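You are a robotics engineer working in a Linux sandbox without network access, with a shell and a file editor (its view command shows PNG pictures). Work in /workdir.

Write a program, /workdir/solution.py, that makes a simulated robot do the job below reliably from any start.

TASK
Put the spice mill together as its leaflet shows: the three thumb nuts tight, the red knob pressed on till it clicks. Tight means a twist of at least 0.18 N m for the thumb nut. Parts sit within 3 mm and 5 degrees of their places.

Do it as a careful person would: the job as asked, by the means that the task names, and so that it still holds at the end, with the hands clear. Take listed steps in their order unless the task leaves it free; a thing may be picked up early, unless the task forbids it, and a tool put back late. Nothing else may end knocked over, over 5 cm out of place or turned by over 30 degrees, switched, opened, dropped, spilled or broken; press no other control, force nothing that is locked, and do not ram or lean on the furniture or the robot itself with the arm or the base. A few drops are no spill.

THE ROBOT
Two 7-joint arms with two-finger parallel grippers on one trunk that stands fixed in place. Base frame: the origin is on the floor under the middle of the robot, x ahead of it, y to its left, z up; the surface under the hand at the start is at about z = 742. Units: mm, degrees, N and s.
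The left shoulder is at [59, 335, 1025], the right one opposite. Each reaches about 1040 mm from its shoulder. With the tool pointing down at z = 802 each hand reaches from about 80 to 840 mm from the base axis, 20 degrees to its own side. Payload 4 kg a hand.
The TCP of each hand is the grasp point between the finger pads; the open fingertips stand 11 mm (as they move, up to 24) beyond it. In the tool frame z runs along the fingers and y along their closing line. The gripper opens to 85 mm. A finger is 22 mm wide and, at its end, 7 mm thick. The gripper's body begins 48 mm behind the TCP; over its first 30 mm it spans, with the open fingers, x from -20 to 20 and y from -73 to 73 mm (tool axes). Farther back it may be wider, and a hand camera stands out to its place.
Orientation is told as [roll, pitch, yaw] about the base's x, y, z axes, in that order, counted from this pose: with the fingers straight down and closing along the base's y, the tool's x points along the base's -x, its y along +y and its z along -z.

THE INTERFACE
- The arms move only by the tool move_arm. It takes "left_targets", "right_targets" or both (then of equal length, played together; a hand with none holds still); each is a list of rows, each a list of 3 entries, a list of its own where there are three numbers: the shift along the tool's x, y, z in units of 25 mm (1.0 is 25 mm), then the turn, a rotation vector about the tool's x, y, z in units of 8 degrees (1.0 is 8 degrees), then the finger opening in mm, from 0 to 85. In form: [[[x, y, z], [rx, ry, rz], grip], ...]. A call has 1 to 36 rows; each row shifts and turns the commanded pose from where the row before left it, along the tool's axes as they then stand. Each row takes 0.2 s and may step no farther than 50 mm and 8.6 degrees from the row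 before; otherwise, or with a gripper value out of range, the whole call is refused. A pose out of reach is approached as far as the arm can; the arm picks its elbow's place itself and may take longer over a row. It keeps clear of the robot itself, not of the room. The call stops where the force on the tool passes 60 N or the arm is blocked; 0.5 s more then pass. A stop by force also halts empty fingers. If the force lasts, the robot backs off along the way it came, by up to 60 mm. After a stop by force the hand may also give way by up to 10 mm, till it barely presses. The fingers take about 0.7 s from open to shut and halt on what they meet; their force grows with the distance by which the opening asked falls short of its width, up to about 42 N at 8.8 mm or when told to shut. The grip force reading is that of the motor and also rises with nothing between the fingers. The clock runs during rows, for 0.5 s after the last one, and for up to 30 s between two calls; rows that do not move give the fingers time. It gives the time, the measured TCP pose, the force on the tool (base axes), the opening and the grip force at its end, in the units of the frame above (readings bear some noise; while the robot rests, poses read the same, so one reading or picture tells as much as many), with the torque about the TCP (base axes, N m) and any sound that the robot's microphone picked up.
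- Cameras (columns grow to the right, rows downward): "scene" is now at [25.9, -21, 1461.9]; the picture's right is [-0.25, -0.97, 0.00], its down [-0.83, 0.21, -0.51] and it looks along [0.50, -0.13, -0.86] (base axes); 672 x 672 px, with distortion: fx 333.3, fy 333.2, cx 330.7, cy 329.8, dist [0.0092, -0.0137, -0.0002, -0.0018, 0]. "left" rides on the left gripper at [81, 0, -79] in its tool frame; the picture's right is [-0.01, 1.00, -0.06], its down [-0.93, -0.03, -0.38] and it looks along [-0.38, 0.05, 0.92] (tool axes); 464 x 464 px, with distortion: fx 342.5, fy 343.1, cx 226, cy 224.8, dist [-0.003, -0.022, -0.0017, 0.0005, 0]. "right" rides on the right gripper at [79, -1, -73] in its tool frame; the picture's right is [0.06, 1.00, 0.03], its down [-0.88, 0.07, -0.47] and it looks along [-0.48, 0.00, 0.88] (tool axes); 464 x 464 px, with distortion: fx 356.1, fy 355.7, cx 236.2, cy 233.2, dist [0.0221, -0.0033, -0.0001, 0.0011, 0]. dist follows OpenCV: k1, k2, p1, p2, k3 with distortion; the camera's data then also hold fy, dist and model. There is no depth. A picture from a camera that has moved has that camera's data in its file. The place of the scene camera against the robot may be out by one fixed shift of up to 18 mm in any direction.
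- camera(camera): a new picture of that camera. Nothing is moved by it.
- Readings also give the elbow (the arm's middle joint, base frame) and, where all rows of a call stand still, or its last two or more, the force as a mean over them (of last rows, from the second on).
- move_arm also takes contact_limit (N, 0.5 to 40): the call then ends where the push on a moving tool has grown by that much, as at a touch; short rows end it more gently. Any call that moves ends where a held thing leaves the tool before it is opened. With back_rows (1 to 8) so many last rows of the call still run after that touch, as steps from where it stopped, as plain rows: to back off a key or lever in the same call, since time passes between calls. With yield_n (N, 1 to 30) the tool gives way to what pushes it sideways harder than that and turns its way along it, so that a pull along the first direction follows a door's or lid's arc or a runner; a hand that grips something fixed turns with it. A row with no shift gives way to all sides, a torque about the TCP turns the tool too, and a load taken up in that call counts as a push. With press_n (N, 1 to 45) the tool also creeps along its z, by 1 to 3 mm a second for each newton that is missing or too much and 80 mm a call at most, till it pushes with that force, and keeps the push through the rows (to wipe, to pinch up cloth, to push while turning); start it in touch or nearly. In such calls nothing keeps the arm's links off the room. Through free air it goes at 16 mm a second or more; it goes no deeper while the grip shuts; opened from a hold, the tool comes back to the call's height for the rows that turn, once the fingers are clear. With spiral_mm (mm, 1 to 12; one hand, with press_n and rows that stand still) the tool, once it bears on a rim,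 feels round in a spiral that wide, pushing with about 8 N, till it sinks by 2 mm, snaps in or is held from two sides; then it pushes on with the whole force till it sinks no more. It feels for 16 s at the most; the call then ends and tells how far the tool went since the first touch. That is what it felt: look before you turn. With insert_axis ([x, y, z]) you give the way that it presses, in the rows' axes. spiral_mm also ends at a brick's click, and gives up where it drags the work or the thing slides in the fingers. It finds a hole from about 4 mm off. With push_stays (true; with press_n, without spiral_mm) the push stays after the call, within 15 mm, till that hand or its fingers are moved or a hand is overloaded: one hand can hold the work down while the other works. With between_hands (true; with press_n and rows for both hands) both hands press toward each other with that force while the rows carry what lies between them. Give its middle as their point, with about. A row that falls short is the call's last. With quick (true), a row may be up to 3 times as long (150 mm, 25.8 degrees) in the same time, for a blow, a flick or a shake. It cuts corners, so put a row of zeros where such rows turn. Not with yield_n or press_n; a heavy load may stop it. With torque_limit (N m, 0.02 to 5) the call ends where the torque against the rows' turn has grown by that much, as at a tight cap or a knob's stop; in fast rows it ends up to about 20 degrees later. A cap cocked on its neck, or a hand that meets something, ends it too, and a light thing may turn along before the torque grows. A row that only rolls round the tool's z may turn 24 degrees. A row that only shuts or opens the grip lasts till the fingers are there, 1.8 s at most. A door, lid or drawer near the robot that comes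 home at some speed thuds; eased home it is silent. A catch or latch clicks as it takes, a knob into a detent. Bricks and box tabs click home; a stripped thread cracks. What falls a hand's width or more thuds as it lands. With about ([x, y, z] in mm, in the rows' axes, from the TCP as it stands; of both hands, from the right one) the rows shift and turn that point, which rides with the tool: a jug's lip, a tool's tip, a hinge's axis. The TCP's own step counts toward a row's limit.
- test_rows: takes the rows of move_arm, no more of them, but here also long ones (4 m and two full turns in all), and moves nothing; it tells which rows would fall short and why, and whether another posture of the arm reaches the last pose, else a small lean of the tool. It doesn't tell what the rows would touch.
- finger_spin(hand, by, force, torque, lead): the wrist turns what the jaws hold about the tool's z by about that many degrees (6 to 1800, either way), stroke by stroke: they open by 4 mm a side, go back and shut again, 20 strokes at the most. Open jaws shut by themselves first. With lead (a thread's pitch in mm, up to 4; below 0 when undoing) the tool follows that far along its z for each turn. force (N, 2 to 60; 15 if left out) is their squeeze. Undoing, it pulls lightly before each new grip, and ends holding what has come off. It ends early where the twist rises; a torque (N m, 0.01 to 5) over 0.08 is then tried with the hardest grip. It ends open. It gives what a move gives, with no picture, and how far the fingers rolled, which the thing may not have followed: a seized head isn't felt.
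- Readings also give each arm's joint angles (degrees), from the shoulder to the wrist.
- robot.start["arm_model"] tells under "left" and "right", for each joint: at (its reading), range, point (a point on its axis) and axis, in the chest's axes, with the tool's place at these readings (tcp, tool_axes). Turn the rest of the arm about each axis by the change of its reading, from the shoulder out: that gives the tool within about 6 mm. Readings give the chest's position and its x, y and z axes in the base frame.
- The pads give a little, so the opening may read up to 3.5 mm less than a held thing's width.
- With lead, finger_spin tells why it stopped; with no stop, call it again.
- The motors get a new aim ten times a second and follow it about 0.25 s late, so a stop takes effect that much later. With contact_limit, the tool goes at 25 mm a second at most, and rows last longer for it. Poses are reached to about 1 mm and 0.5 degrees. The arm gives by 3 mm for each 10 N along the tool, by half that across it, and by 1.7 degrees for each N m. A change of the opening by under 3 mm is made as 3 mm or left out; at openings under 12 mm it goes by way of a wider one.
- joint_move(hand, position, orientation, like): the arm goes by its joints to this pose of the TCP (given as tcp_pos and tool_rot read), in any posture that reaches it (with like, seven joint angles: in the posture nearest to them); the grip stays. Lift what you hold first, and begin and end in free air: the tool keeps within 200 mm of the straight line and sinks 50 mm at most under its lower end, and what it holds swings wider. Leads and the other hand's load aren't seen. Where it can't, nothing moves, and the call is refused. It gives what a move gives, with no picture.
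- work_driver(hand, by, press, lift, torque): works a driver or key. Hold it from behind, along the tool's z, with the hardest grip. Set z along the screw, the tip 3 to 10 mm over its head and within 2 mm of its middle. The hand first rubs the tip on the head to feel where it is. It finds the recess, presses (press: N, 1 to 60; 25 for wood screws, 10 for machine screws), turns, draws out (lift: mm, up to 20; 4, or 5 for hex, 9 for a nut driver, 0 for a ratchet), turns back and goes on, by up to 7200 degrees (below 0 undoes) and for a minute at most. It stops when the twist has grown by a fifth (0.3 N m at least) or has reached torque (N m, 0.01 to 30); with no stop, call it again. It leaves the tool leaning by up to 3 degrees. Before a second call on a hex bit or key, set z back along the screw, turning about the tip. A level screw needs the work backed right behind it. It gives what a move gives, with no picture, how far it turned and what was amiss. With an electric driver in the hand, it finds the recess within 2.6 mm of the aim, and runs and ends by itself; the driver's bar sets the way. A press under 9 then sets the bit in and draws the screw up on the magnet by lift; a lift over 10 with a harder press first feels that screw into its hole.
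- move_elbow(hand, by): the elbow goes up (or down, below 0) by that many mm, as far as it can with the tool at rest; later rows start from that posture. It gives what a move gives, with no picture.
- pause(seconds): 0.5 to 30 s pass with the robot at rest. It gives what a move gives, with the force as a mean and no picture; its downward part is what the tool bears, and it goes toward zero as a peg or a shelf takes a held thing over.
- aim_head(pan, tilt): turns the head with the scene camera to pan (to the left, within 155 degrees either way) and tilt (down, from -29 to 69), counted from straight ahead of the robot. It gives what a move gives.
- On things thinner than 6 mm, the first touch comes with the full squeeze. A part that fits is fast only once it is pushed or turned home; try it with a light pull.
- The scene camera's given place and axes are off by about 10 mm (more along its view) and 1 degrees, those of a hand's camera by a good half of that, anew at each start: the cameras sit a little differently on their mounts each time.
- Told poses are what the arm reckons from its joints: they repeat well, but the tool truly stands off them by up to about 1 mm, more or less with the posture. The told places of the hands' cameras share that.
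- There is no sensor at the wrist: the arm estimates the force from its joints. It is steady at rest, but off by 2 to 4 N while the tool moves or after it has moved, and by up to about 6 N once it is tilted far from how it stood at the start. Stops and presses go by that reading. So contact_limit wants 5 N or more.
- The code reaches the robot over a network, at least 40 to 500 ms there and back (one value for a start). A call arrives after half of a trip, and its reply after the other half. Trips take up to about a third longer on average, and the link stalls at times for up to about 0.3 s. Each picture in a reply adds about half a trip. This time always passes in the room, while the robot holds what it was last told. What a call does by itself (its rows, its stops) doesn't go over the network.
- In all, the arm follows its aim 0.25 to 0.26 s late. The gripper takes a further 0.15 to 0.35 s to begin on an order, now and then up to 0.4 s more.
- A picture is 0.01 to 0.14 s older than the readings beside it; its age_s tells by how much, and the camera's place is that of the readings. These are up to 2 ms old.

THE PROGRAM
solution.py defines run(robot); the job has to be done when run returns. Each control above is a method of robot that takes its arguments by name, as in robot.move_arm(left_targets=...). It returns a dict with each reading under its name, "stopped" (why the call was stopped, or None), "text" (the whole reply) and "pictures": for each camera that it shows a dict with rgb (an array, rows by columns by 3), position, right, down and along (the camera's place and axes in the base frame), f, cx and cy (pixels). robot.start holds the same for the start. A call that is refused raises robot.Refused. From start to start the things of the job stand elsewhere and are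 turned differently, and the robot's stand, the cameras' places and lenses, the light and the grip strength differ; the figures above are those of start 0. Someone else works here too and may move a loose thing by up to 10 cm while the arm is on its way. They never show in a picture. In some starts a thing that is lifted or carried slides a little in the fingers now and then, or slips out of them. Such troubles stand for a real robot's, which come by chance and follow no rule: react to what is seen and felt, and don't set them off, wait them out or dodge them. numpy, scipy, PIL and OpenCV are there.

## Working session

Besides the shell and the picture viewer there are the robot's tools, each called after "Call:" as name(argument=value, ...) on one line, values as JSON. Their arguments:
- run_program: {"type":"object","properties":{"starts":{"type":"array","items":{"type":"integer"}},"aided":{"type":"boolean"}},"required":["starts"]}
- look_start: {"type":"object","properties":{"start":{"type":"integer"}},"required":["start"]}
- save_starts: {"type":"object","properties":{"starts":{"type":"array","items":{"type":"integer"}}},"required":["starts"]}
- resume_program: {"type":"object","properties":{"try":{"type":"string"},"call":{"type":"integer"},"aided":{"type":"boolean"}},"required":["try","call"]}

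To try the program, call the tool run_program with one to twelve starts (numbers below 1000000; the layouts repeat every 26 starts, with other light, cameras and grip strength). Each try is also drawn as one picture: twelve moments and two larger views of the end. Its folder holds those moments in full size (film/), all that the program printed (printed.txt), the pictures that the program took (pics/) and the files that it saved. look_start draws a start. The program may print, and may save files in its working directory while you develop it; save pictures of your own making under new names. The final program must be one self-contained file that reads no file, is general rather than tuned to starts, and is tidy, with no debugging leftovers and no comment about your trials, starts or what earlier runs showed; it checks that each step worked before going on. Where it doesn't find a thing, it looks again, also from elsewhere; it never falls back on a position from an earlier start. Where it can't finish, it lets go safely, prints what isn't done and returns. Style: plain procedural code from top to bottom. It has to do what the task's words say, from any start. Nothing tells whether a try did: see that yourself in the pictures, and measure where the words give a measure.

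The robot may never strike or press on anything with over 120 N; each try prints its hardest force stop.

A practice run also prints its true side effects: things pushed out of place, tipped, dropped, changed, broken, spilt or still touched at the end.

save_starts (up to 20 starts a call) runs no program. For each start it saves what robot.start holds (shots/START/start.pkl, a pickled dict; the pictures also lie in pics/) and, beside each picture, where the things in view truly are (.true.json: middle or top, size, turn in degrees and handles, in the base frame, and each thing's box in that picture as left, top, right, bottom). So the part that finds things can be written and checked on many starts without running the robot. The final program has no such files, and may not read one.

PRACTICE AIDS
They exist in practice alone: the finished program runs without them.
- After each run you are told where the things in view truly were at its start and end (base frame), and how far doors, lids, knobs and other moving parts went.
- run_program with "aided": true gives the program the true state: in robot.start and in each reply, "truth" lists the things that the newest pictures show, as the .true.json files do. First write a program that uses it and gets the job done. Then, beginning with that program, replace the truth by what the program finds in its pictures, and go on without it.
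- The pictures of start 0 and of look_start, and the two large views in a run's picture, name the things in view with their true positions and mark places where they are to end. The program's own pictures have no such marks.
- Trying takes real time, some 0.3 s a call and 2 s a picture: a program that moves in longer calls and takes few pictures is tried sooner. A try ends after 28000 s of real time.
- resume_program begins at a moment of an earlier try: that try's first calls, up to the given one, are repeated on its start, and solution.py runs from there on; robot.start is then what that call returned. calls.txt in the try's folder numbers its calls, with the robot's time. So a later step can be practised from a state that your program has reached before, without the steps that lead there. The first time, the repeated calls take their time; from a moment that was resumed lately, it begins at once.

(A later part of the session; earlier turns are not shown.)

```bash
cd /workdir && ls && ls src tmp && wc -l src/*.py && cat tmp/mk.sh && cat tmp/full.py
```

```text
__pycache__
pics
runs
shots
solution.py
src
start0
tmp
src:
a_head.py
b_shapes.py
c_motion.py
d_vision.py
e_search.py
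f_calibrate.py
g_room.py
h_handling.py
i_steps.py
j_run.py

tmp:
a.png
base.py
collect.py
crops.py
dev_head.py
e1.py
e2.py
e3.py
ed.py
exp1.py
exp2.py
exp3.py
exp4.py
fit_body.png
fit_cone.png
fit_cover.png
fit_crank.png
fit_drawer.png
fit_hopper.png
fit_knob.png
fit_nut.png
fit_ring.png
fit_sleeve.png
full.py
handgrid.py
held.py
last.sh
lib.py
m.png
m1.png
m2.png
measure.py
mem.txt
mk.sh
mont.py
o.png
o0.txt
o1.txt
showpk.py
src_026
state_1.pkl
state_10.pkl
state_11.pkl
state_12.pkl
state_2.pkl
state_26.pkl
state_29.pkl
state_4.pkl
state_5.pkl
state_6.pkl
state_7.pkl
state_8.pkl
state_9.pkl
t1.py
t2.py
t3.py
t4.py
t5.py
t6.py
t7.py
t8.py
t9.py
v1.py
vis0.py
   99 src/a_head.py
  143 src/b_shapes.py
  137 src/c_motion.py
  173 src/d_vision.py
  203 src/e_search.py
   45 src/f_calibrate.py
  230 src/g_room.py
  289 src/h_handling.py
  369 src/i_steps.py
   69 src/j_run.py
 1757 total
#!/bin/sh
cd /workdir && cat src/*.py tmp/dev_head.py tmp/$1.py > solution.py && python3 -m py_compile solution.py && echo ok

_run = run
def run(robot):
    _run(Spy(robot))
    now.robot.camera(camera='scene'); report()
```

```bash
cd /workdir && cat src/a_*.py src/b_*.py src/c_*.py
```

```text
"""Assemble the spice mill in the leaflet's order.

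Things are found by fitting edge models of them to the hand cameras' pictures. Lengths are in mm,
angles in degrees, and a pose is a 4 x 4 matrix in the base frame.
"""
import functools
import itertools
from types import SimpleNamespace

import cv2
import numpy as np
from scipy.fft import fft2, ifft2
from scipy.spatial.transform import Rotation

HANDS = ('left', 'right')
SIDE = {'left': 1, 'right': -1}
UP = np.array([0.0, 0.0, 1.0])

now = SimpleNamespace()


class GiveUp(Exception):
    """The job cannot be carried on."""


class Setback(Exception):
    """A step went wrong and may be tried again."""


# ---------------------------------------------------------------- poses

def wrap(angle):
    return (angle + 180.0) % 360.0 - 180.0


def norm(v):
    return np.linalg.norm(v, axis=-1)


def unit(v):
    return v / (norm(v)[..., None] + 1e-9)


def bearing(v):
    return np.degrees(np.arctan2(v[1], v[0]))


def angle_between(a, b):
    return np.degrees(np.arccos(np.clip(unit(a) @ unit(b), -1, 1)))


def turn(vector):
    return Rotation.from_rotvec(np.radians(vector)).as_matrix()


def turn_vector(R):
    return np.degrees(Rotation.from_matrix(R).as_rotvec())


def pose(p=(0, 0, 0), R=np.eye(3)):
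    T = np.eye(4)
    T[:3, :3], T[:3, 3] = R, p
    return T


def inverse(T):
    return pose(-T[:3, 3] @ T[:3, :3], T[:3, :3].T)


def apply(T, points):
    return np.asarray(points, float) @ T[:3, :3].T + T[:3, 3]


def shifted(T, by):
    return pose(T[:3, 3] + by, T[:3, :3])


def turned_about(T, point, vector):
    R = turn(vector)
    return pose(point + R @ (T[:3, 3] - point), R @ T[:3, :3])


def between(A, B, share):
    swing = turn_vector(B[:3, :3] @ A[:3, :3].T)
    return pose(A[:3, 3] + share * (B[:3, 3] - A[:3, 3]), turn(share * swing) @ A[:3, :3])


def apart(A, B):
    return norm(A[:3, 3] - B[:3, 3]), norm(turn_vector(A[:3, :3].T @ B[:3, :3]))


def hand_axes(heading, lean=0.0, roll=0.0):
    """Fingers down, the camera on the side `heading`; `lean` swings the fingers toward that side."""
    return Rotation.from_euler('xyz', [roll, lean, heading + 180], degrees=True).as_matrix() * [-1, 1, -1]


def swing_onto(a, b):
    """The shortest turn that takes direction a to direction b."""
    return unit(np.cross(a, b)) * angle_between(a, b)


# ---------------------------------------------------------------- shapes
# A shape is a set of solids with points along their edges; a point is a row of place and direction.

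def box(x0, x1, y0, y1, z0, z1):
    hull = np.array(list(itertools.product((x0, x1), (y0, y1), (z0, z1))), float)
    return SimpleNamespace(low=hull.min(0), high=hull.max(0), hull=hull, frame=np.eye(4), profile=None)


def lathed(profile, rims, bore=0.0, frame=np.eye(4)):
    """A round solid from (radius, height) pairs; `rims` lists those that are sharp edges."""
    profile = np.array(profile, float)
    r = profile[:, 0].max()
    return SimpleNamespace(low=np.array([-r, -r, profile[0, 1]]), high=np.array([r, r, profile[-1, 1]]),
                           hull=np.vstack([circle(*ring, frame)[:, :3] for ring in profile]),
                           frame=frame, profile=profile, rims=rims, bore=bore)


def line(a, b, gap=2.0):
    a, b = np.array(a, float), np.array(b, float)
    count = int(np.clip(norm(b - a) / gap, 2, 24))
    return np.hstack([np.linspace(a, b, count + 2)[1:-1], np.tile(unit(b - a), (count, 1))])


def circle(r, z, frame=np.eye(4)):
    t = np.linspace(0, 2 * np.pi, int(np.clip(np.pi * r, 16, 60)), endpoint=False)
    points = apply(frame, np.c_[r * np.cos(t), r * np.sin(t), z + 0 * t])
    return np.hstack([points, np.c_[-np.sin(t), np.cos(t), 0 * t] @ frame[:3, :3].T])


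def rectangle(x0, x1, y0, y1, z):
    corners = [(x0, y0, z), (x1, y0, z), (x1, y1, z), (x0, y1, z)]
    return np.vstack([line(corners[i - 1], corners[i]) for i in range(4)])


def shape(solids, marks=()):
    edges, flanks, bends = list(marks), [], []
    for s in solids:
        if s.profile is None:
            (x0, y0, z0), (x1, y1, z1) = s.low, s.high
            edges += [rectangle(x0, x1, y0, y1, z) for z in (z0, z1)]
            edges += [line((x, y, z0), (x, y, z1)) for x in (x0, x1) for y in (y0, y1)]
            continue
        edges += [circle(*s.profile[i], s.frame) for i in s.rims]
        edges += [circle(s.bore, z, s.frame) for z in (s.low[2], s.high[2]) if s.bore]
        for a, b in zip(s.profile, s.profile[1:]):
            flanks += [[*apply(s.frame, (0, 0, z)), *s.frame[:3, 2], r, dr / dz]
                       for r, z, _, dr, dz, _ in line([*a, 0], [*b, 0]) if dz > 0.3]
        for i in set(range(1, len(s.profile) - 1)) - set(s.rims):
            ring, axis = circle(*s.profile[i], s.frame), s.frame[:3, 2]
            faces = [dz * np.cross(ring[:, 3:], axis) - dr * axis for dr, dz in np.diff(s.profile[i - 1:i + 2], axis=0)]
            bends += list(np.hstack([ring, *faces]))
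    hull = np.vstack([s.hull for s in solids])
    middle = (hull.min(0) + hull.max(0)) / 2
    return SimpleNamespace(solids=solids, edges=np.vstack(edges), flanks=np.reshape(flanks, (-1, 8)),
                           bends=np.reshape(bends, (-1, 12)), hull=hull, middle=middle, radius=norm(hull - middle).max())


def peg(x, r, z0, z1):
    return lathed([(r, z0), (r, z1)], [1], frame=pose((x, 0, 0)))


# The mill at its usual size. The body's origin is under the spindle and its drawer opens toward -y.
LEDGE, DECK, SPINDLE_TOP, STUD_X, STUD_TOP, PIN_X, PIN_TOP = 7.3, 61.1, 153.5, 67.0, 78.5, 80.3, 21.5
DRAWER_PULL = lathed([(7.7, 7), (7.7, 15.6)], [0, 1], frame=pose((0, -40.7, 17.5), turn((90, 0, 0))))
SHAPES = {
    'body': shape([box(-90, 90, -75, 55, 0, LEDGE), box(-82.6, -30.6, -47.5, 47.5, LEDGE, 44),
                   box(30.6, 82.6, -47.5, 47.5, LEDGE, 44), box(-30.6, 30.6, 36, 47.5, LEDGE, 44),
                   box(-84.7, 84.7, -49.7, 49.7, 44, DECK), lathed([(24.9, DECK), (24.9, 67.1)], [0, 1], 21.2),
                   peg(0, 5, DECK, 131.3), box(-3.3, 3.3, -3.3, 3.3, 131.3, 140.7), peg(0, 2.9, 140.7, SPINDLE_TOP),
                   peg(STUD_X, 2.9, DECK, STUD_TOP), peg(-STUD_X, 2.9, DECK, STUD_TOP)]),
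    'drawer': shape([box(-28.6, 28.6, -40.7, 40.7, 0, 33.4)] + [DRAWER_PULL] * 4,  # only its pull tells its front
                    [rectangle(-25.6, 25.6, -37.7, 37.7, 33.4)]),
    'ring': shape([lathed([(19.9, 0), (19.9, 17.8)], [0, 1], 15.9)]),
    'cone': shape([lathed([(13.3, 0), (13.3, 5), (9.8, 18.6), (9.8, 29.8)], [0, 3], 5.4)]),
    'sleeve': shape([lathed([(7.9, 0), (7.9, 39.4)], [0, 1], 5.65)]),
    'hopper': shape([lathed([(29.3, 0), (29.3, 54.8)], [0, 1], 26.2),
                     box(28, 77.7, -10.8, 10.8, 0, 4.7), box(-77.7, -28, -10.8, 10.8, 0, 4.7)],
                    [circle(3.7, 4.7, pose((x, 0, 0))) for x in (-STUD_X, STUD_X)]),
    'cover': shape([lathed([(25, 0), (25, 5), (29.5, 5), (29.5, 8), (14, 9), (14, 18.4)], [2, 3, 4, 5], 8.4)]),
    'crank': shape([box(-10.8, 10.8, -10.8, 10.8, 0, 9.4), box(10.8, 89.5, -6.6, 6.6, 0, 7.3),
                    peg(PIN_X, 2.8, 7.3, PIN_TOP)], [rectangle(-4.07, 4.07, -4.07, 4.07, 9.4)]),
    'nut': shape([lathed([(8, 0), (8, 4.5), (12.6, 4.5), (12.6, 12.9), (12, 13.7)], [2, 4], 3.15)]),
    'knob': shape([lathed([(9.4, 0), (8.6, 9.1), (12, 17.4), (12.9, 25.3), (10.4, 29.6), (8.8, 32.5)], [0, 5])],
                  [circle(3.6, 0)]),
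}


def fingertip(opening):
    """How far the fingertips stand beyond the TCP."""
    return np.sqrt(56.8 ** 2 - (opening / 2 - 5.4) ** 2) - 32.04


def finger_solids(opening):
    y, z = opening / 2, fingertip(opening)
    return [solid for s in (1, -1) for solid in (
        box(-11, 11, s * y, s * (y + 7.5), z - 38, z),
        box(-8, 8, s * y, s * (y + 15), z - 45, z - 6),
        box(-19.5, 19.5, s * (y + 0.5), s * (y + 14), z - 62, z - 38),
        box(-14, 14, s * (y + 0.5), s * (y + 32), z - 62, z - 43))]


def finger_shape(opening):
    """The edges of the pads that a hand camera sees against the table."""
    y, z = opening / 2, fingertip(opening)
    edges = [edge for s in (1, -1) for edge in (
        line((-11, s * y, z - 36), (-11, s * y, z - 6), 3), line((-6, s * y, z), (6, s * y, z)),
        line((9.3, s * y, z - 1.2), (9.3, s * (y + 7), z - 1.2), 1))]
    return SimpleNamespace(solids=[], edges=np.vstack(edges), flanks=np.zeros((0, 8)), bends=np.zeros((0, 12)))


def outline(form, eye):
    """The edge points of a shape together with those where its round flanks turn away from the eye."""
    centre, axis, r, slope = np.split(form.flanks, [3, 6, 7], axis=1)
    height = ((eye - centre) * axis).sum(1, keepdims=True)
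    toward = eye - centre - height * axis
    cos = (r + slope * height) / (norm(toward)[:, None] + 1e-9)
    facing = ((eye - form.bends[:, None, :3]) * form.bends[:, 6:].reshape(-1, 2, 3)).sum(2)
    points = [form.edges, form.bends[facing.prod(1) < 0, :6]]
    for side in (1, -1):
        out = cos * unit(toward) + side * np.sqrt(np.maximum(0, 1 - cos ** 2)) * np.cross(axis, unit(toward))
        points.append(np.hstack([centre + r * out, axis + slope * out])[abs(cos[:, 0]) < 0.9])
    return np.vstack(points)


def hidden(points, eye, solids, skin):
    """Which points lie behind the solids, these being taken as thinner by `skin`."""
    behind = np.zeros(len(points), bool)
    for s in solids:
        start, ray = (points - s.frame[:3, 3]) @ s.frame[:3, :3], (eye - points) @ s.frame[:3, :3] + 1e-9
        a, b = (s.low + skin - start) / ray, (s.high - skin - start) / ray
        enter, leave = np.maximum(np.minimum(a, b).max(1), 0), np.minimum(np.maximum(a, b).min(1), 1)
        hit = enter < leave
        if s.profile is not None and hit.any():
            start, ray, enter, leave = start[hit], ray[hit], enter[hit], leave[hit]
            shares = np.r_[0.01, 0.03, np.linspace(0.07, 0.99, 14)]
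            inside = start[:, None] + ray[:, None] * (enter[:, None] + np.outer(leave - enter, shares))[..., None]
            r = np.hypot(inside[..., 0], inside[..., 1])
            wall = np.interp(inside[..., 2], s.profile[:, 1], s.profile[:, 0])
            hit[hit] = ((r < wall - skin) & (r >= (s.bore and s.bore + skin))).any(1)
        behind |= hit
    return behind


# ---------------------------------------------------------------- the arms

UPPER_ARM, FOREARM, WRIST_TO_TCP = 420.7, 314.4, 309.5
FULL_STRETCH = 718.0


def shoulder(hand):
    return np.array([59.0, 335.0 * SIDE[hand], 1025.0])


def stretch(hand, T):
    """From the shoulder to the wrist."""
    return T[:3, 3] - WRIST_TO_TCP * T[:3, 2] - shoulder(hand)


def posture(hand, T):
    """The joint angles at which the arm takes this pose with its elbow up."""
    span = stretch(hand, T)
    length, way = norm(span), unit(span)
    along = min((UPPER_ARM ** 2 - FOREARM ** 2 + length ** 2) / (2 * length), UPPER_ARM)
    upper_arm = along * way + np.sqrt(UPPER_ARM ** 2 - along ** 2) * unit(UP - way[2] * way)
    forearm, ahead = unit(span - upper_arm), unit(span * [1, 1, 0])
    across, fingers = np.array([-ahead[1], ahead[0], 0]), T[:3, 2]
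    under = forearm[2] * ahead - (forearm @ ahead) * UP
    return np.array([-SIDE[hand] * bearing(span), bearing((upper_arm[2], upper_arm @ ahead)), 0,
                     angle_between(upper_arm, forearm), SIDE[hand] * bearing((fingers @ under, fingers @ across)),
                     angle_between(forearm, fingers), -SIDE[hand] * bearing(forearm @ T[:3, :3])])


def strain(hand, T):
    """Zero for an easy pose, more toward the joints' limits, infinite beyond them."""
    length, (_, upper_arm, _, _, _, bend, twist) = norm(stretch(hand, T)), posture(hand, T)
    if not (280 < length < FULL_STRETCH and 16 < bend < 110 and abs(twist) < 163):
        return np.inf
    return (max(0, length - 640) / 60 + max(0, 340 - length) / 60 + max(0, 12 - upper_arm) / 6
            + max(0, 35 - bend) / 15 + max(0, bend - 95) / 15 + max(0, abs(twist) - 110) / 50)


def within_reach(hand, T):
    """The pose, leant about its TCP if the arm is too short for it."""
    for _ in range(50):
        if norm(stretch(hand, T)) < FULL_STRETCH - 2:
            break
        T = turned_about(T, T[:3, 3], unit(np.cross(T[:3, 2], T[:3, 3] - shoulder(hand))))
    return T


def reading(hand, name):
    return np.array(now.reply[f'{hand}_{name}'], float)


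def tool(hand):
    roll, pitch, yaw = reading(hand, 'tool_rot')
    return pose(reading(hand, 'tcp_pos'), hand_axes(yaw - 180, pitch, roll))


def play(hand, path, rest=0, **options):
    """Send the tool through the poses of `path`; a number in it is a new opening. Returns why it was stopped."""
    path = [*path, *[None] * rest]
    for first in range(0, len(path), 36):
        rows, aim = [], now.aim[hand]
        for entry in path[first:first + 36]:
            step = np.eye(4)
            if np.ndim(entry):
                step, aim = inverse(aim) @ entry, entry
            elif entry is not None:
                now.grip[hand] = float(np.clip(entry, 0, 85))
            rows.append([(step[:3, 3] / 25).tolist(), (turn_vector(step[:3, :3]) / 8).tolist(), now.grip[hand]])
        now.reply = now.robot.move_arm(**{hand + '_targets': rows}, **options)
        gap, twist = apart(aim, tool(hand))
        followed = gap < 6 and twist < 2.5 and not now.reply['stopped'] and 'press_n' not in options
        now.aim[hand] = between(aim, tool(hand), 0.5 if followed else 1.0)
        if now.reply['stopped'] or ((gap > 15 or twist > 6) and 'press_n' not in options):
            return now.reply['stopped'] or 'out of reach'
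    return None


def elbow_drift(hand):
    """The elbow drifts aside as the hand moves, which would in time run a joint into its stop."""
    return abs(reading(hand, 'joint angles')[2])


def raise_elbow(hand):
    highest = shoulder(hand)[2] + UPPER_ARM * np.cos(np.radians(posture(hand, tool(hand))[1]))
    sag = highest - reading(hand, 'elbow')[2]
    if 25 < elbow_drift(hand) < 90 and sag > 8:
        now.reply = now.robot.move_elbow(hand=hand, by=float(min(sag + 10, 200)))


def unwind(hand, T):
    """Go to this pose by the joints, ending with the elbow up."""
    angles = Rotation.from_matrix(T[:3, :3] * [-1, 1, -1]).as_euler('xyz', degrees=True)
    now.reply = now.robot.joint_move(hand=hand, position=T[:3, 3].tolist(), orientation=angles.tolist(),
                                     like=posture(hand, T).tolist())
    now.aim[hand] = tool(hand)


def line_path(A, B, step):
    gap, twist = apart(A, B)
    count = int(max(1, np.ceil(gap / step), np.ceil(twist / 8)))
    return [between(A, B, (i + 1) / count) for i in range(count)]


def straight(hand, T, step=20.0, **options):
    return play(hand, line_path(now.aim[hand], T, step), **options)


def set_grip(hand, opening):
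    play(hand, [opening])


def settle(hand, T, point=(0, 0, 0), tolerance=0.35):
    """Correct the pose till `point` (tool frame) lies sideways within the tolerance of where T puts it."""
    for attempt in range(8):
        miss = apply(T, point) - apply(tool(hand), point)
        if norm(miss[:2]) < tolerance * (1 + attempt / 8) and abs(miss[2]) < 0.9 and apart(T, tool(hand))[1] < 0.6:
            return
        straight(hand, T, 5)


def swing_path(hand, A, B, step):
    """From A to B, twisting the wrist the way round that stays inside its range."""
    tilts = [swing_onto(-UP, T[:3, 2]) for T in (A, B)]
    start, end = [bearing(turn(-tilt) @ T[:3, 0]) for tilt, T in zip(tilts, (A, B))]

    def at(share, spin):
        R = turn(tilts[0] + share * (tilts[1] - tilts[0])) @ hand_axes(start + share * spin)
        return within_reach(hand, pose(A[:3, 3] + share * (B[:3, 3] - A[:3, 3]), R))

    spin = wrap(end - start)
    twists = [reading(hand, 'joint angles')[6]] + [posture(hand, at(share, spin))[6] for share in np.linspace(0, 1, 12)]
    spin += SIDE[hand] * 360 * np.round(np.unwrap(twists, period=360)[-1] / 360)
    count = int(max(1, np.ceil(apart(A, B)[0] / step), np.ceil(np.hypot(spin, norm(tilts[1] - tilts[0])) / 7.5)))
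    marks = [A] + [at((i + 1) / count, spin) for i in range(count)]
    return [T for a, b in zip(marks, marks[1:]) for T in line_path(a, b, 45)]
```

```bash
cd /workdir && cat src/d_*.py src/e_*.py src/f_*.py
```

```text
# ---------------------------------------------------------------- pictures

COLOUR_MIX = np.array([[1 / 3, 1 / 3, 1 / 3], [0.9, -0.9, 0], [0.45, 0.45, -0.9]], np.float32)


def sized(T, scale=None):
    """The pose with this mill's size folded in, to be applied to a shape."""
    return T @ np.diag([scale or now.scale] * 3 + [1.0])


def moved_by(T, change):
    return T @ pose(change[:3], turn(change[3:]))


def camera_pose(picture):
    axes = Rotation.from_matrix(np.c_[picture['right'], picture['down'], picture['along']]).as_matrix()
    return pose(picture['position'], axes)


def make_view(hand, picture, opening):
    """A picture prepared for matching; `field` holds each pixel's edge direction as a doubled angle."""
    rgb = cv2.GaussianBlur(picture['rgb'].astype(np.float32), (0, 0), 0.8)
    mixed = rgb @ COLOUR_MIX.T
    gx, gy = (cv2.Sobel(mixed, cv2.CV_32F, *order, scale=1 / 8) for order in ((1, 0), (0, 1)))
    power = (gx ** 2 + gy ** 2).sum(2)
    grain = float(np.sqrt(np.median(power))) + 0.3
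    field = np.dstack([(gx ** 2 - gy ** 2).sum(2), 2 * (gx * gy).sum(2)]) / (power + (2 * grain) ** 2)[..., None]
    return SimpleNamespace(hand=hand, tool=camera_pose(picture) @ inverse(now.told_mount[hand]), opening=opening,
                           rgb=np.uint8(rgb + 0.5), mixed=mixed, field=field, grain=grain,
                           fingers=finger_solids(opening), distortion=np.float32(picture.get('dist', [0] * 5)),
                           focal=np.float32([picture['f'], picture.get('fy', picture['f'])]),
                           centre=np.float32([picture['cx'], picture['cy']]))


def snap(hand):
    picture = now.robot.camera(camera=hand)['pictures'][hand]
    return make_view(hand, picture, float(reading(hand, 'opening')))


def eye_pose(view):
    return view.tool @ now.mount[view.hand]


def project(view, points):
    """Pixels of points given in the camera's frame."""
    depth = np.maximum(points[..., 2], 1)
    x, y = np.clip(points[..., 0] / depth, -1.2, 1.2), np.clip(points[..., 1] / depth, -1.2, 1.2)
    k1, k2, p1, p2, k3 = view.distortion
    r2 = x * x + y * y
    gain = 1 + r2 * (k1 + r2 * (k2 + r2 * k3)) + 2 * (p1 * y + p2 * x)
    return np.stack([x * gain + p2 * r2, y * gain + p1 * r2], -1) * view.focal + view.centre


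def sample(image, pixels, method=cv2.INTER_LINEAR):
    return cv2.remap(image, pixels.astype(np.float32), None, method, borderMode=cv2.BORDER_REPLICATE)


def in_frame(view, pixels):
    return ((pixels > 4) & (pixels < np.array(view.rgb.shape[1::-1]) - 5)).all(-1)


def in_sight(view, points, others):
    """Which points (base frame) are hidden neither by the fingers nor by the other things."""
    eye = eye_pose(view)[:3, 3]
    clear = ~hidden(apply(inverse(view.tool), points), now.mount[view.hand][:3, 3], view.fingers, -0.6)
    for other in others:
        form, back = SHAPES[other.kind], np.linalg.inv(sized(other.pose))
        start, end = apply(back, points), apply(back, eye)
        if (norm(np.cross(unit(start - end), form.middle - end)) < form.radius).any():
            clear &= ~hidden(start, end, form.solids, 0.0)
    return clear


def sighting(view, form, placing, others=None):
    """The edge points that show when `placing` puts the shape into the camera's frame, with pixels and normals."""
    eye = np.linalg.inv(placing)[:3, 3]
    edges = outline(form, eye)
    edges = edges[~hidden(edges[:, :3], eye, form.solids, 0.25)]
    whole = len(edges)
    edges = edges[in_frame(view, project(view, apply(placing, edges[:, :3])))]
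    if others is not None:
        edges = edges[in_sight(view, apply(eye_pose(view) @ placing, edges[:, :3]), others)]
    pixels = project(view, apply(placing, edges[:, :3]))
    along = unit(project(view, apply(placing, edges[:, :3] + 0.3 * edges[:, 3:])) - pixels)
    return SimpleNamespace(view=view, placing=placing, points=edges[:, :3], pixels=pixels, along=along,
                           normals=along[:, ::-1] * [-1, 1], whole=whole)


def sight(view, kind, T, others):
    return sighting(view, SHAPES[kind], inverse(eye_pose(view)) @ sized(T), others)


def thinned(seen, step):
    seen.points, seen.normals = seen.points[::step], seen.normals[::step]
    return seen


def best_first(scored):
    return sorted(scored, key=lambda entry: -entry[0])


def find_edges(seen, reach):
    """For each point, how far along its normal the picture's edge lies, and how clear it is (0 to 1)."""
    steps = np.arange(-reach - 1, reach + 1.01, 0.5)
    across = seen.pixels[:, None] + steps[:, None] * seen.normals[:, None]
    profile = sum(sample(seen.view.mixed, across + side * seen.along[:, None], cv2.INTER_CUBIC) / 3
                  for side in (-1.5, 0, 1.5))
    slope, steps = norm(profile[:, 2:] - profile[:, :-2]), steps[2:-2]
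    peaks = (slope[:, 1:-1] >= slope[:, :-2]) & (slope[:, 1:-1] > slope[:, 2:])
    rows, best = np.arange(len(slope)), (peaks * np.sqrt(slope[:, 1:-1]) * np.exp(-(steps / reach) ** 2)).argmax(1)
    before, top, after = (slope[rows, best + i] for i in range(3))
    fine = np.clip(0.25 * (before - after) / np.minimum(before - 2 * top + after, -1e-6), -0.5, 0.5)
    return steps[best] + fine, peaks[rows, best] * top ** 2 / (top ** 2 + (2 * seen.view.grain) ** 2)


def agreement(seen, pixels):
    """How well the picture's edges at these pixels run the way the shape's edges do (-1 to 1)."""
    nx, ny = seen.normals.T
    field = sample(seen.view.field, pixels)
    return field[..., 0] * (nx * nx - ny * ny) + field[..., 1] * (2 * nx * ny)


def slide(sightings, shifts):
    """The best of the shifts (base frame) for what is sighted, and its score."""
    scores, count = np.zeros(len(shifts)), 20
    for seen in sightings:
        if len(seen.points):
            points = apply(seen.placing, seen.points) + (shifts @ eye_pose(seen.view)[:3, :3])[:, None]
            scores += agreement(seen, project(seen.view, points.astype(np.float32))).sum(1)
            count += len(seen.points)
    return scores.max() / count, shifts[scores.argmax()]


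def grid(reach, step, height=0):
    flat, tall = (np.arange(-(r // step), r // step + 1) * step for r in (reach, height))
    return np.array(list(itertools.product(flat, flat, tall)), float)


def match(sightings):
    """The share of the sighted edge points that the pictures bear out."""
    total, count = 0.0, 10
    for seen in sightings:
        if len(seen.points):
            offsets, _ = find_edges(seen, 3)
            total += (agreement(seen, seen.pixels[None])[0] * np.exp(-(offsets / 1.5) ** 2)).sum()
            count += len(offsets)
    return total / count


def fit(subjects, placings, spread, reaches):
    """Least-squares fit of shapes to the pictures' edges, searching for these ever closer.

    Each subject is (view, shape, things that may hide it). `placings(x)` puts each into its camera's frame,
    and `spread` tells how far from zero each of the unknowns x is expected to be.
    """
    x, stiffness = np.zeros(len(spread)), 1 / np.square(spread)
    for reach in reaches:
        normal, pull = np.diag(stiffness), -stiffness * x
        nudged = np.array([placings(x + 0.01 * step) for step in np.eye(len(x))])
        for i, ((view, form, others), placing) in enumerate(zip(subjects, placings(x))):
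            seen = sighting(view, form, placing, others)
            if len(seen.points) < 6:
                continue
            offsets, clarity = find_edges(seen, reach)
            weights = clarity / (1 + (offsets / (0.35 * reach)) ** 2) ** 2
            points = seen.points @ nudged[:, i, :3, :3].transpose(0, 2, 1) + nudged[:, i, None, :3, 3]
            slopes = ((project(view, points) - seen.pixels) * seen.normals).sum(2) / 0.01
            normal += (slopes * weights) @ slopes.T
            pull += slopes @ (weights * offsets)
        x = x + np.linalg.solve(normal, pull)
    return x


# ---------------------------------------------------------------- the table from above

CELL, MAP_CORNER = 2.0, np.array([200.0, -700.0])
MAP = np.dstack(np.meshgrid(np.arange(420) * CELL, np.arange(700) * CELL)) + MAP_CORNER


def cells(points):
    return (np.asarray(points)[..., :2] - MAP_CORNER) / CELL


def disc(radius):
    size = 2 * int(round(radius / CELL)) + 1
    return cv2.getStructuringElement(cv2.MORPH_ELLIPSE, (size, size))


def fill_hull(image, pixels, value=1):
    cv2.fillConvexPoly(image, cv2.convexHull(np.round(pixels * 16).astype(np.int32)), value, shift=4)
    return image


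def footprint(kind, T, size=MAP.shape[:2]):
    image = np.zeros(size, np.uint8)
    for solid in SHAPES[kind].solids:
        fill_hull(image, cells(apply(sized(T), solid.hull)))
    return image


def silhouette(view, solids, T):
    image = np.zeros(view.rgb.shape[:2], np.uint8)
    for solid in solids:
        fill_hull(image, project(view, apply(inverse(eye_pose(view)) @ T, solid.hull)))
    return image


def map_pixels(view, height, others):
    """Where the view shows each cell of the map at this height over the table, and whether it does."""
    points = np.dstack([MAP, np.full(MAP.shape[:2], now.table + height)]).astype(np.float32)
    pixels = project(view, cv2.transform(points, inverse(eye_pose(view))[:3]))
    covered = silhouette(view, view.fingers, view.tool)
    for other in others:
        covered |= silhouette(view, SHAPES[other.kind].solids, sized(other.pose))
    covered[[0, -1]] = covered[:, [0, -1]] = 1
    return pixels, sample(cv2.dilate(covered, np.ones((9, 9))), pixels, cv2.INTER_NEAREST) == 0


def edge_map(views, height, others):
    """The edges at this height that the views agree on, as doubled angles."""
    total, count = 0.0, 0.7
    for view in views:
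        pixels, shown = map_pixels(view, height, others)
        field, right = sample(view.field, pixels), np.radians(bearing(eye_pose(view)[:3, 0]))
        total = total + shown * (field[..., 0] - 1j * field[..., 1]) * np.exp(2j * right)
        count = count + shown
    return (total / count).astype(np.complex64)


def bare_table(views):
    """The cells of the map where some view shows nothing but the table's own colour."""
    bare = np.zeros(MAP.shape[:2], bool)
    for view in views:
        pixels, shown = map_pixels(view, 0, [])
        colour = np.log(sample(view.rgb, pixels) + np.float32(8))
        usual = colour[shown & (abs(MAP[..., 0] - 600) < 250) & (abs(MAP[..., 1] + 50) < 500)]
        low, high = np.percentile(usual.sum(1), [45, 85])
        wood = np.median(usual[(usual.sum(1) >= low) & (usual.sum(1) <= high)], axis=0)
        now.wood[view.hand].append(wood)
        light = (colour - wood).mean(2, keepdims=True)
        bare |= shown & (np.hypot(norm(colour - wood - light) / 0.13, np.minimum(light[..., 0], 0) / 0.9) < 1)
    return bare


def hue(views, kind, T):
    """How much redder and how much yellower than the table a thing at this pose looks."""
    colours = []
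    for view in views:
        inside = silhouette(view, SHAPES[kind].solids, sized(T)) > silhouette(view, view.fingers, view.tool)
        if inside.sum() > 100:
            colours.append(np.log(view.rgb[inside] + 8.0) - np.median(now.wood[view.hand], axis=0))
    red, green, blue = np.vstack(colours or [np.zeros(3)]).T
    return np.median(red - green), np.median(green - blue)


# ---------------------------------------------------------------- finding things

ROUND = ('ring', 'cone', 'sleeve', 'cover', 'nut', 'knob')

# The ways each thing can lie, as turns from its upright pose; the likeliest comes first.
RESTS = {'body': [(0, 0, 0)],
         'drawer': [(0, 0, 0), (0, 90, 0), (0, -90, 0), (0, 180, 0), (-90, 0, 0)],
         'ring': [(0, 0, 0), (0, 90, 0)],
         'cone': [(0, 0, 0), (0, 100, 0), (0, 180, 0)],
         'sleeve': [(0, 0, 0), (0, 90, 0)],
         'hopper': [(0, 0, 0), (90, 0, 0), (180, 0, 0)],
         'cover': [(0, 0, 0), (0, 180, 0), (0, 146, 0)],
         'crank': [(0, 0, 0), (90, 0, 0), (-90, 0, 0), (179.6, 0, 11.9)],
         'nut': [(0, 0, 0), (0, 180, 0), (0, 90, 0)],
         'knob': [(0, 80.5, 0), (0, 0, 0), (0, 180, 0)]}

# The match at which a thing counts as found at first sight.
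FOUND = {'body': 0.3, 'drawer': 0.33, 'hopper': 0.38, 'crank': 0.38, 'cover': 0.4, 'ring': 0.4, 'knob': 0.46,
         'nut': 0.44, 'cone': 0.4, 'sleeve': 0.48}


def middle(kind, T):
    return apply(sized(T), SHAPES[kind].middle)


def underside(kind, T):
    return apply(sized(T), SHAPES[kind].hull)[:, 2].min()


def resting(kind, R, place, floor=0.0):
    """The pose of a thing with these axes and its middle over `place`, lying `floor` over the table."""
    T = pose(R=R)
    return shifted(T, np.r_[place[:2] - middle(kind, T)[:2], now.table + floor - underside(kind, T)])


def showing(views, kind, T):
    """The views that have the thing in their frame, the nearest first."""
    places = [(apply(inverse(eye_pose(view)), middle(kind, T)), view) for view in views]
    framed = [(-norm(place), view) for place, view in places if in_frame(view, project(view, place))]
    return [view for _, view in best_first(framed)]


def refine(kind, T, views, others, spread=(5, 5, 0.3, 0.01, 0.01, 5), reaches=(5, 3, 2, 2), axes=np.eye(3)):
    """The match and the pose that fits the views best. `spread` is for shifts along and turns about the axes."""
    centre, backs = middle(kind, T), [inverse(eye_pose(view)) for view in views]

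    def changed(x):
        return shifted(turned_about(T, centre, axes @ x[3:]), axes @ x[:3])

    def placings(x):
        return np.reshape(backs, (-1, 4, 4)) @ sized(changed(x))

    found = changed(fit([(view, SHAPES[kind], others) for view in views], placings, spread, reaches))
    return match([sight(view, kind, found, others) for view in views]), found


def proposals(kind, rest, views, others, count, floor=0.0, allowed=True):
    """Poses at which the thing's outline from above fits the map's edges best."""
    form, T = SHAPES[kind], sized(resting(kind, turn(rest), np.zeros(2), floor))
    eye = apply(np.linalg.inv(T), (0, 0, now.table + 350))
    edges = outline(form, eye)
    edges = edges[~hidden(edges[:, :3], eye, form.solids, 0.25)]
    points, along = apply(T, edges[:, :3]), unit(edges[:, 3:] @ T[:3, :3].T)
    levels = np.round((points[:, 2] - now.table) / 4) * 4
    spectra = {level: fft2(edge_map(views, level, others)) for level in set(levels) if np.mean(levels == level) > 0.08}
    step = 10 if form.radius < 45 else 4
    best, best_yaw = np.zeros((2, *MAP.shape[:2]))
    for yaw in [0] if kind in ROUND and rest[1] % 180 == 0 else range(0, 360, step):
        places = np.round(points @ turn(yaw * UP).T / CELL).astype(int)
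        directions = -((along @ turn(yaw * UP).T) @ [1, 1j, 0]) ** 2
        total = 0
        for level, spectrum in spectra.items():
            stamp, here = np.zeros_like(spectrum), levels == level
            np.add.at(stamp, (places[here, 1], places[here, 0]), directions[here])
            total = total + spectrum * fft2(stamp).conj()
        score = ifft2(total).real / len(points)
        best_yaw[score > best], best = yaw, np.maximum(best, score)
    peaks = np.argwhere((best == cv2.dilate(best, disc(10))) & (best > 0.05) & allowed)
    peaks = sorted(map(tuple, peaks), key=lambda cell: -best[cell])[:count]
    return [resting(kind, turn(best_yaw[cell] * UP) @ turn(rest), MAP[cell], floor) for cell in peaks]


def home_in(kind, guess, views, others, yaws=(0,), reach=4):
    """The match and the pose that fits best near the guess."""
    views, tried = showing(views, kind, guess)[:5], []
    for yaw in yaws:
        T = turned_about(guess, middle(kind, guess), yaw * UP)
        score, shift = slide([sight(view, kind, T, others) for view in views], grid(reach, 0.8))
        tried.append((score, shifted(T, shift)))
    return refine(kind, best_first(tried)[0][1], views, others)


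def fit_leaning(kind, guess, views, others):
    """The match and the pose of a part that may lie askew on something, near the guess."""
    tried, shifts = [], grid(6, 1.5, 9) + 7 * UP
    for swing in grid(20, 10):
        T = turned_about(guess, middle(kind, guess), swing)
        score, shift = slide([thinned(sight(view, kind, T, others), 2) for view in views], shifts)
        tried.append((score, shifted(T, shift)))
    return best_first([refine(kind, T, views, others, (3, 3, 3, 6, 6, 6), (8, 5, 3, 2, 2))
                       for _, T in best_first(tried)[:3]])[0]


def looks_right(kind, T, views):
    redder, yellower = hue(views, kind, T)
    if kind in ('ring', 'cone', 'sleeve', 'crank'):
        return -0.4 < redder < 0.3 and yellower < 0.35
    return {'cover': redder < -0.2, 'knob': redder > 0.3, 'nut': -0.2 < redder < 0.42 and yellower > 0}.get(kind, True)


def search(kind, rests, views, floor=0.0):
    """The matches and poses, best first, at which the views show such a thing lying `floor` over the table."""
    others = besides()
    heights = height_map(others, 0) - floor
    covering = besides(now.body) if floor else others
    found = [home_in(kind, guess, views, others, [yaw]) for rest in rests
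             for guess in proposals(kind, rest, views, covering, 4, floor, abs(heights) < 6.5) for yaw in (0, 180)]
    return [(score, T) for score, T in best_first(found) if score > 0.18 and looks_right(kind, T, views)
            and np.mean(heights[footprint(kind, T) > 0] > 6.5) < 0.3]


# ---------------------------------------------------------------- the cameras, the table's height and the mill's size

def fit_to_fingers(hand, views):
    """Correct the camera's place on the hand by where it sees the finger pads."""
    subjects = [(view, finger_shape(view.opening), None) for view in views]
    told = now.told_mount[hand]
    _, shift = slide([sighting(view, form, inverse(told)) for view, form, _ in subjects], grid(14, 1.4, 20))
    rough = shifted(told, -shift @ views[0].tool[:3, :3])
    change = fit(subjects, lambda x: [inverse(moved_by(rough, x))] * len(views), [5] * 3 + [0.1] * 3, (5, 4, 3, 2, 2))
    now.mount[hand] = moved_by(rough, change)
    return match([sighting(view, form, inverse(now.mount[hand])) for view, form, _ in subjects])


def size_up_body(views):
    """Find the body while its size and the table's height are still unknown. Returns its pose and match."""
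    tried = []
    for now.scale in np.arange(0.9, 1.11, 0.04):
        for guess in proposals('body', RESTS['body'][0], views, [], 2):
            near = showing(views, 'body', guess)[:5]
            for yaw in (-3, 0, 3, 177, 180, 183):
                T = turned_about(guess, middle('body', guess) / 2 + guess[:3, 3] / 2, yaw * UP)
                score, shift = slide([thinned(sight(view, 'body', T, []), 4) for view in near], grid(15, 2.5, 18))
                tried.append((score, shifted(T, shift), now.scale))
    fitted = [fit_body(T, scale, showing(views, 'body', T), []) for _, T, scale in best_first(tried)[:6]]
    return best_first(fitted)[0]


def fit_body(guess, scale, views, finger_views):
    """Fit the body's pose and size and the cameras' mounts all at once. Returns the match and these three."""
    def state(x):
        mounts = {hand: moved_by(np.eye(4), change) @ now.mount[hand] for hand, change in zip(HANDS, (x[:6], x[6:12]))}
        return moved_by(guess, [*x[12:15], 0, 0, x[15]]), scale + x[16] / 100, mounts

    def placings(x):
        body, size, mounts = state(x)
        return ([inverse(shifted(view.tool, slack) @ mounts[view.hand]) @ sized(body, size)
                 for view, slack in zip(views, x[17:].reshape(-1, 3))]
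                + [inverse(mounts[view.hand]) for view in finger_views])

    subjects = [(view, SHAPES['body'], []) for view in views]
    subjects += [(view, finger_shape(view.opening), None) for view in finger_views]
    x = fit(subjects, placings, [1] * 12 + [9] * 5 + [0.3] * 3 * len(views), (8, 6, 5, 4, 3, 2, 2))
    return match([sighting(view, SHAPES['body'], placing, []) for view, placing in zip(views, placings(x))]), *state(x)
```

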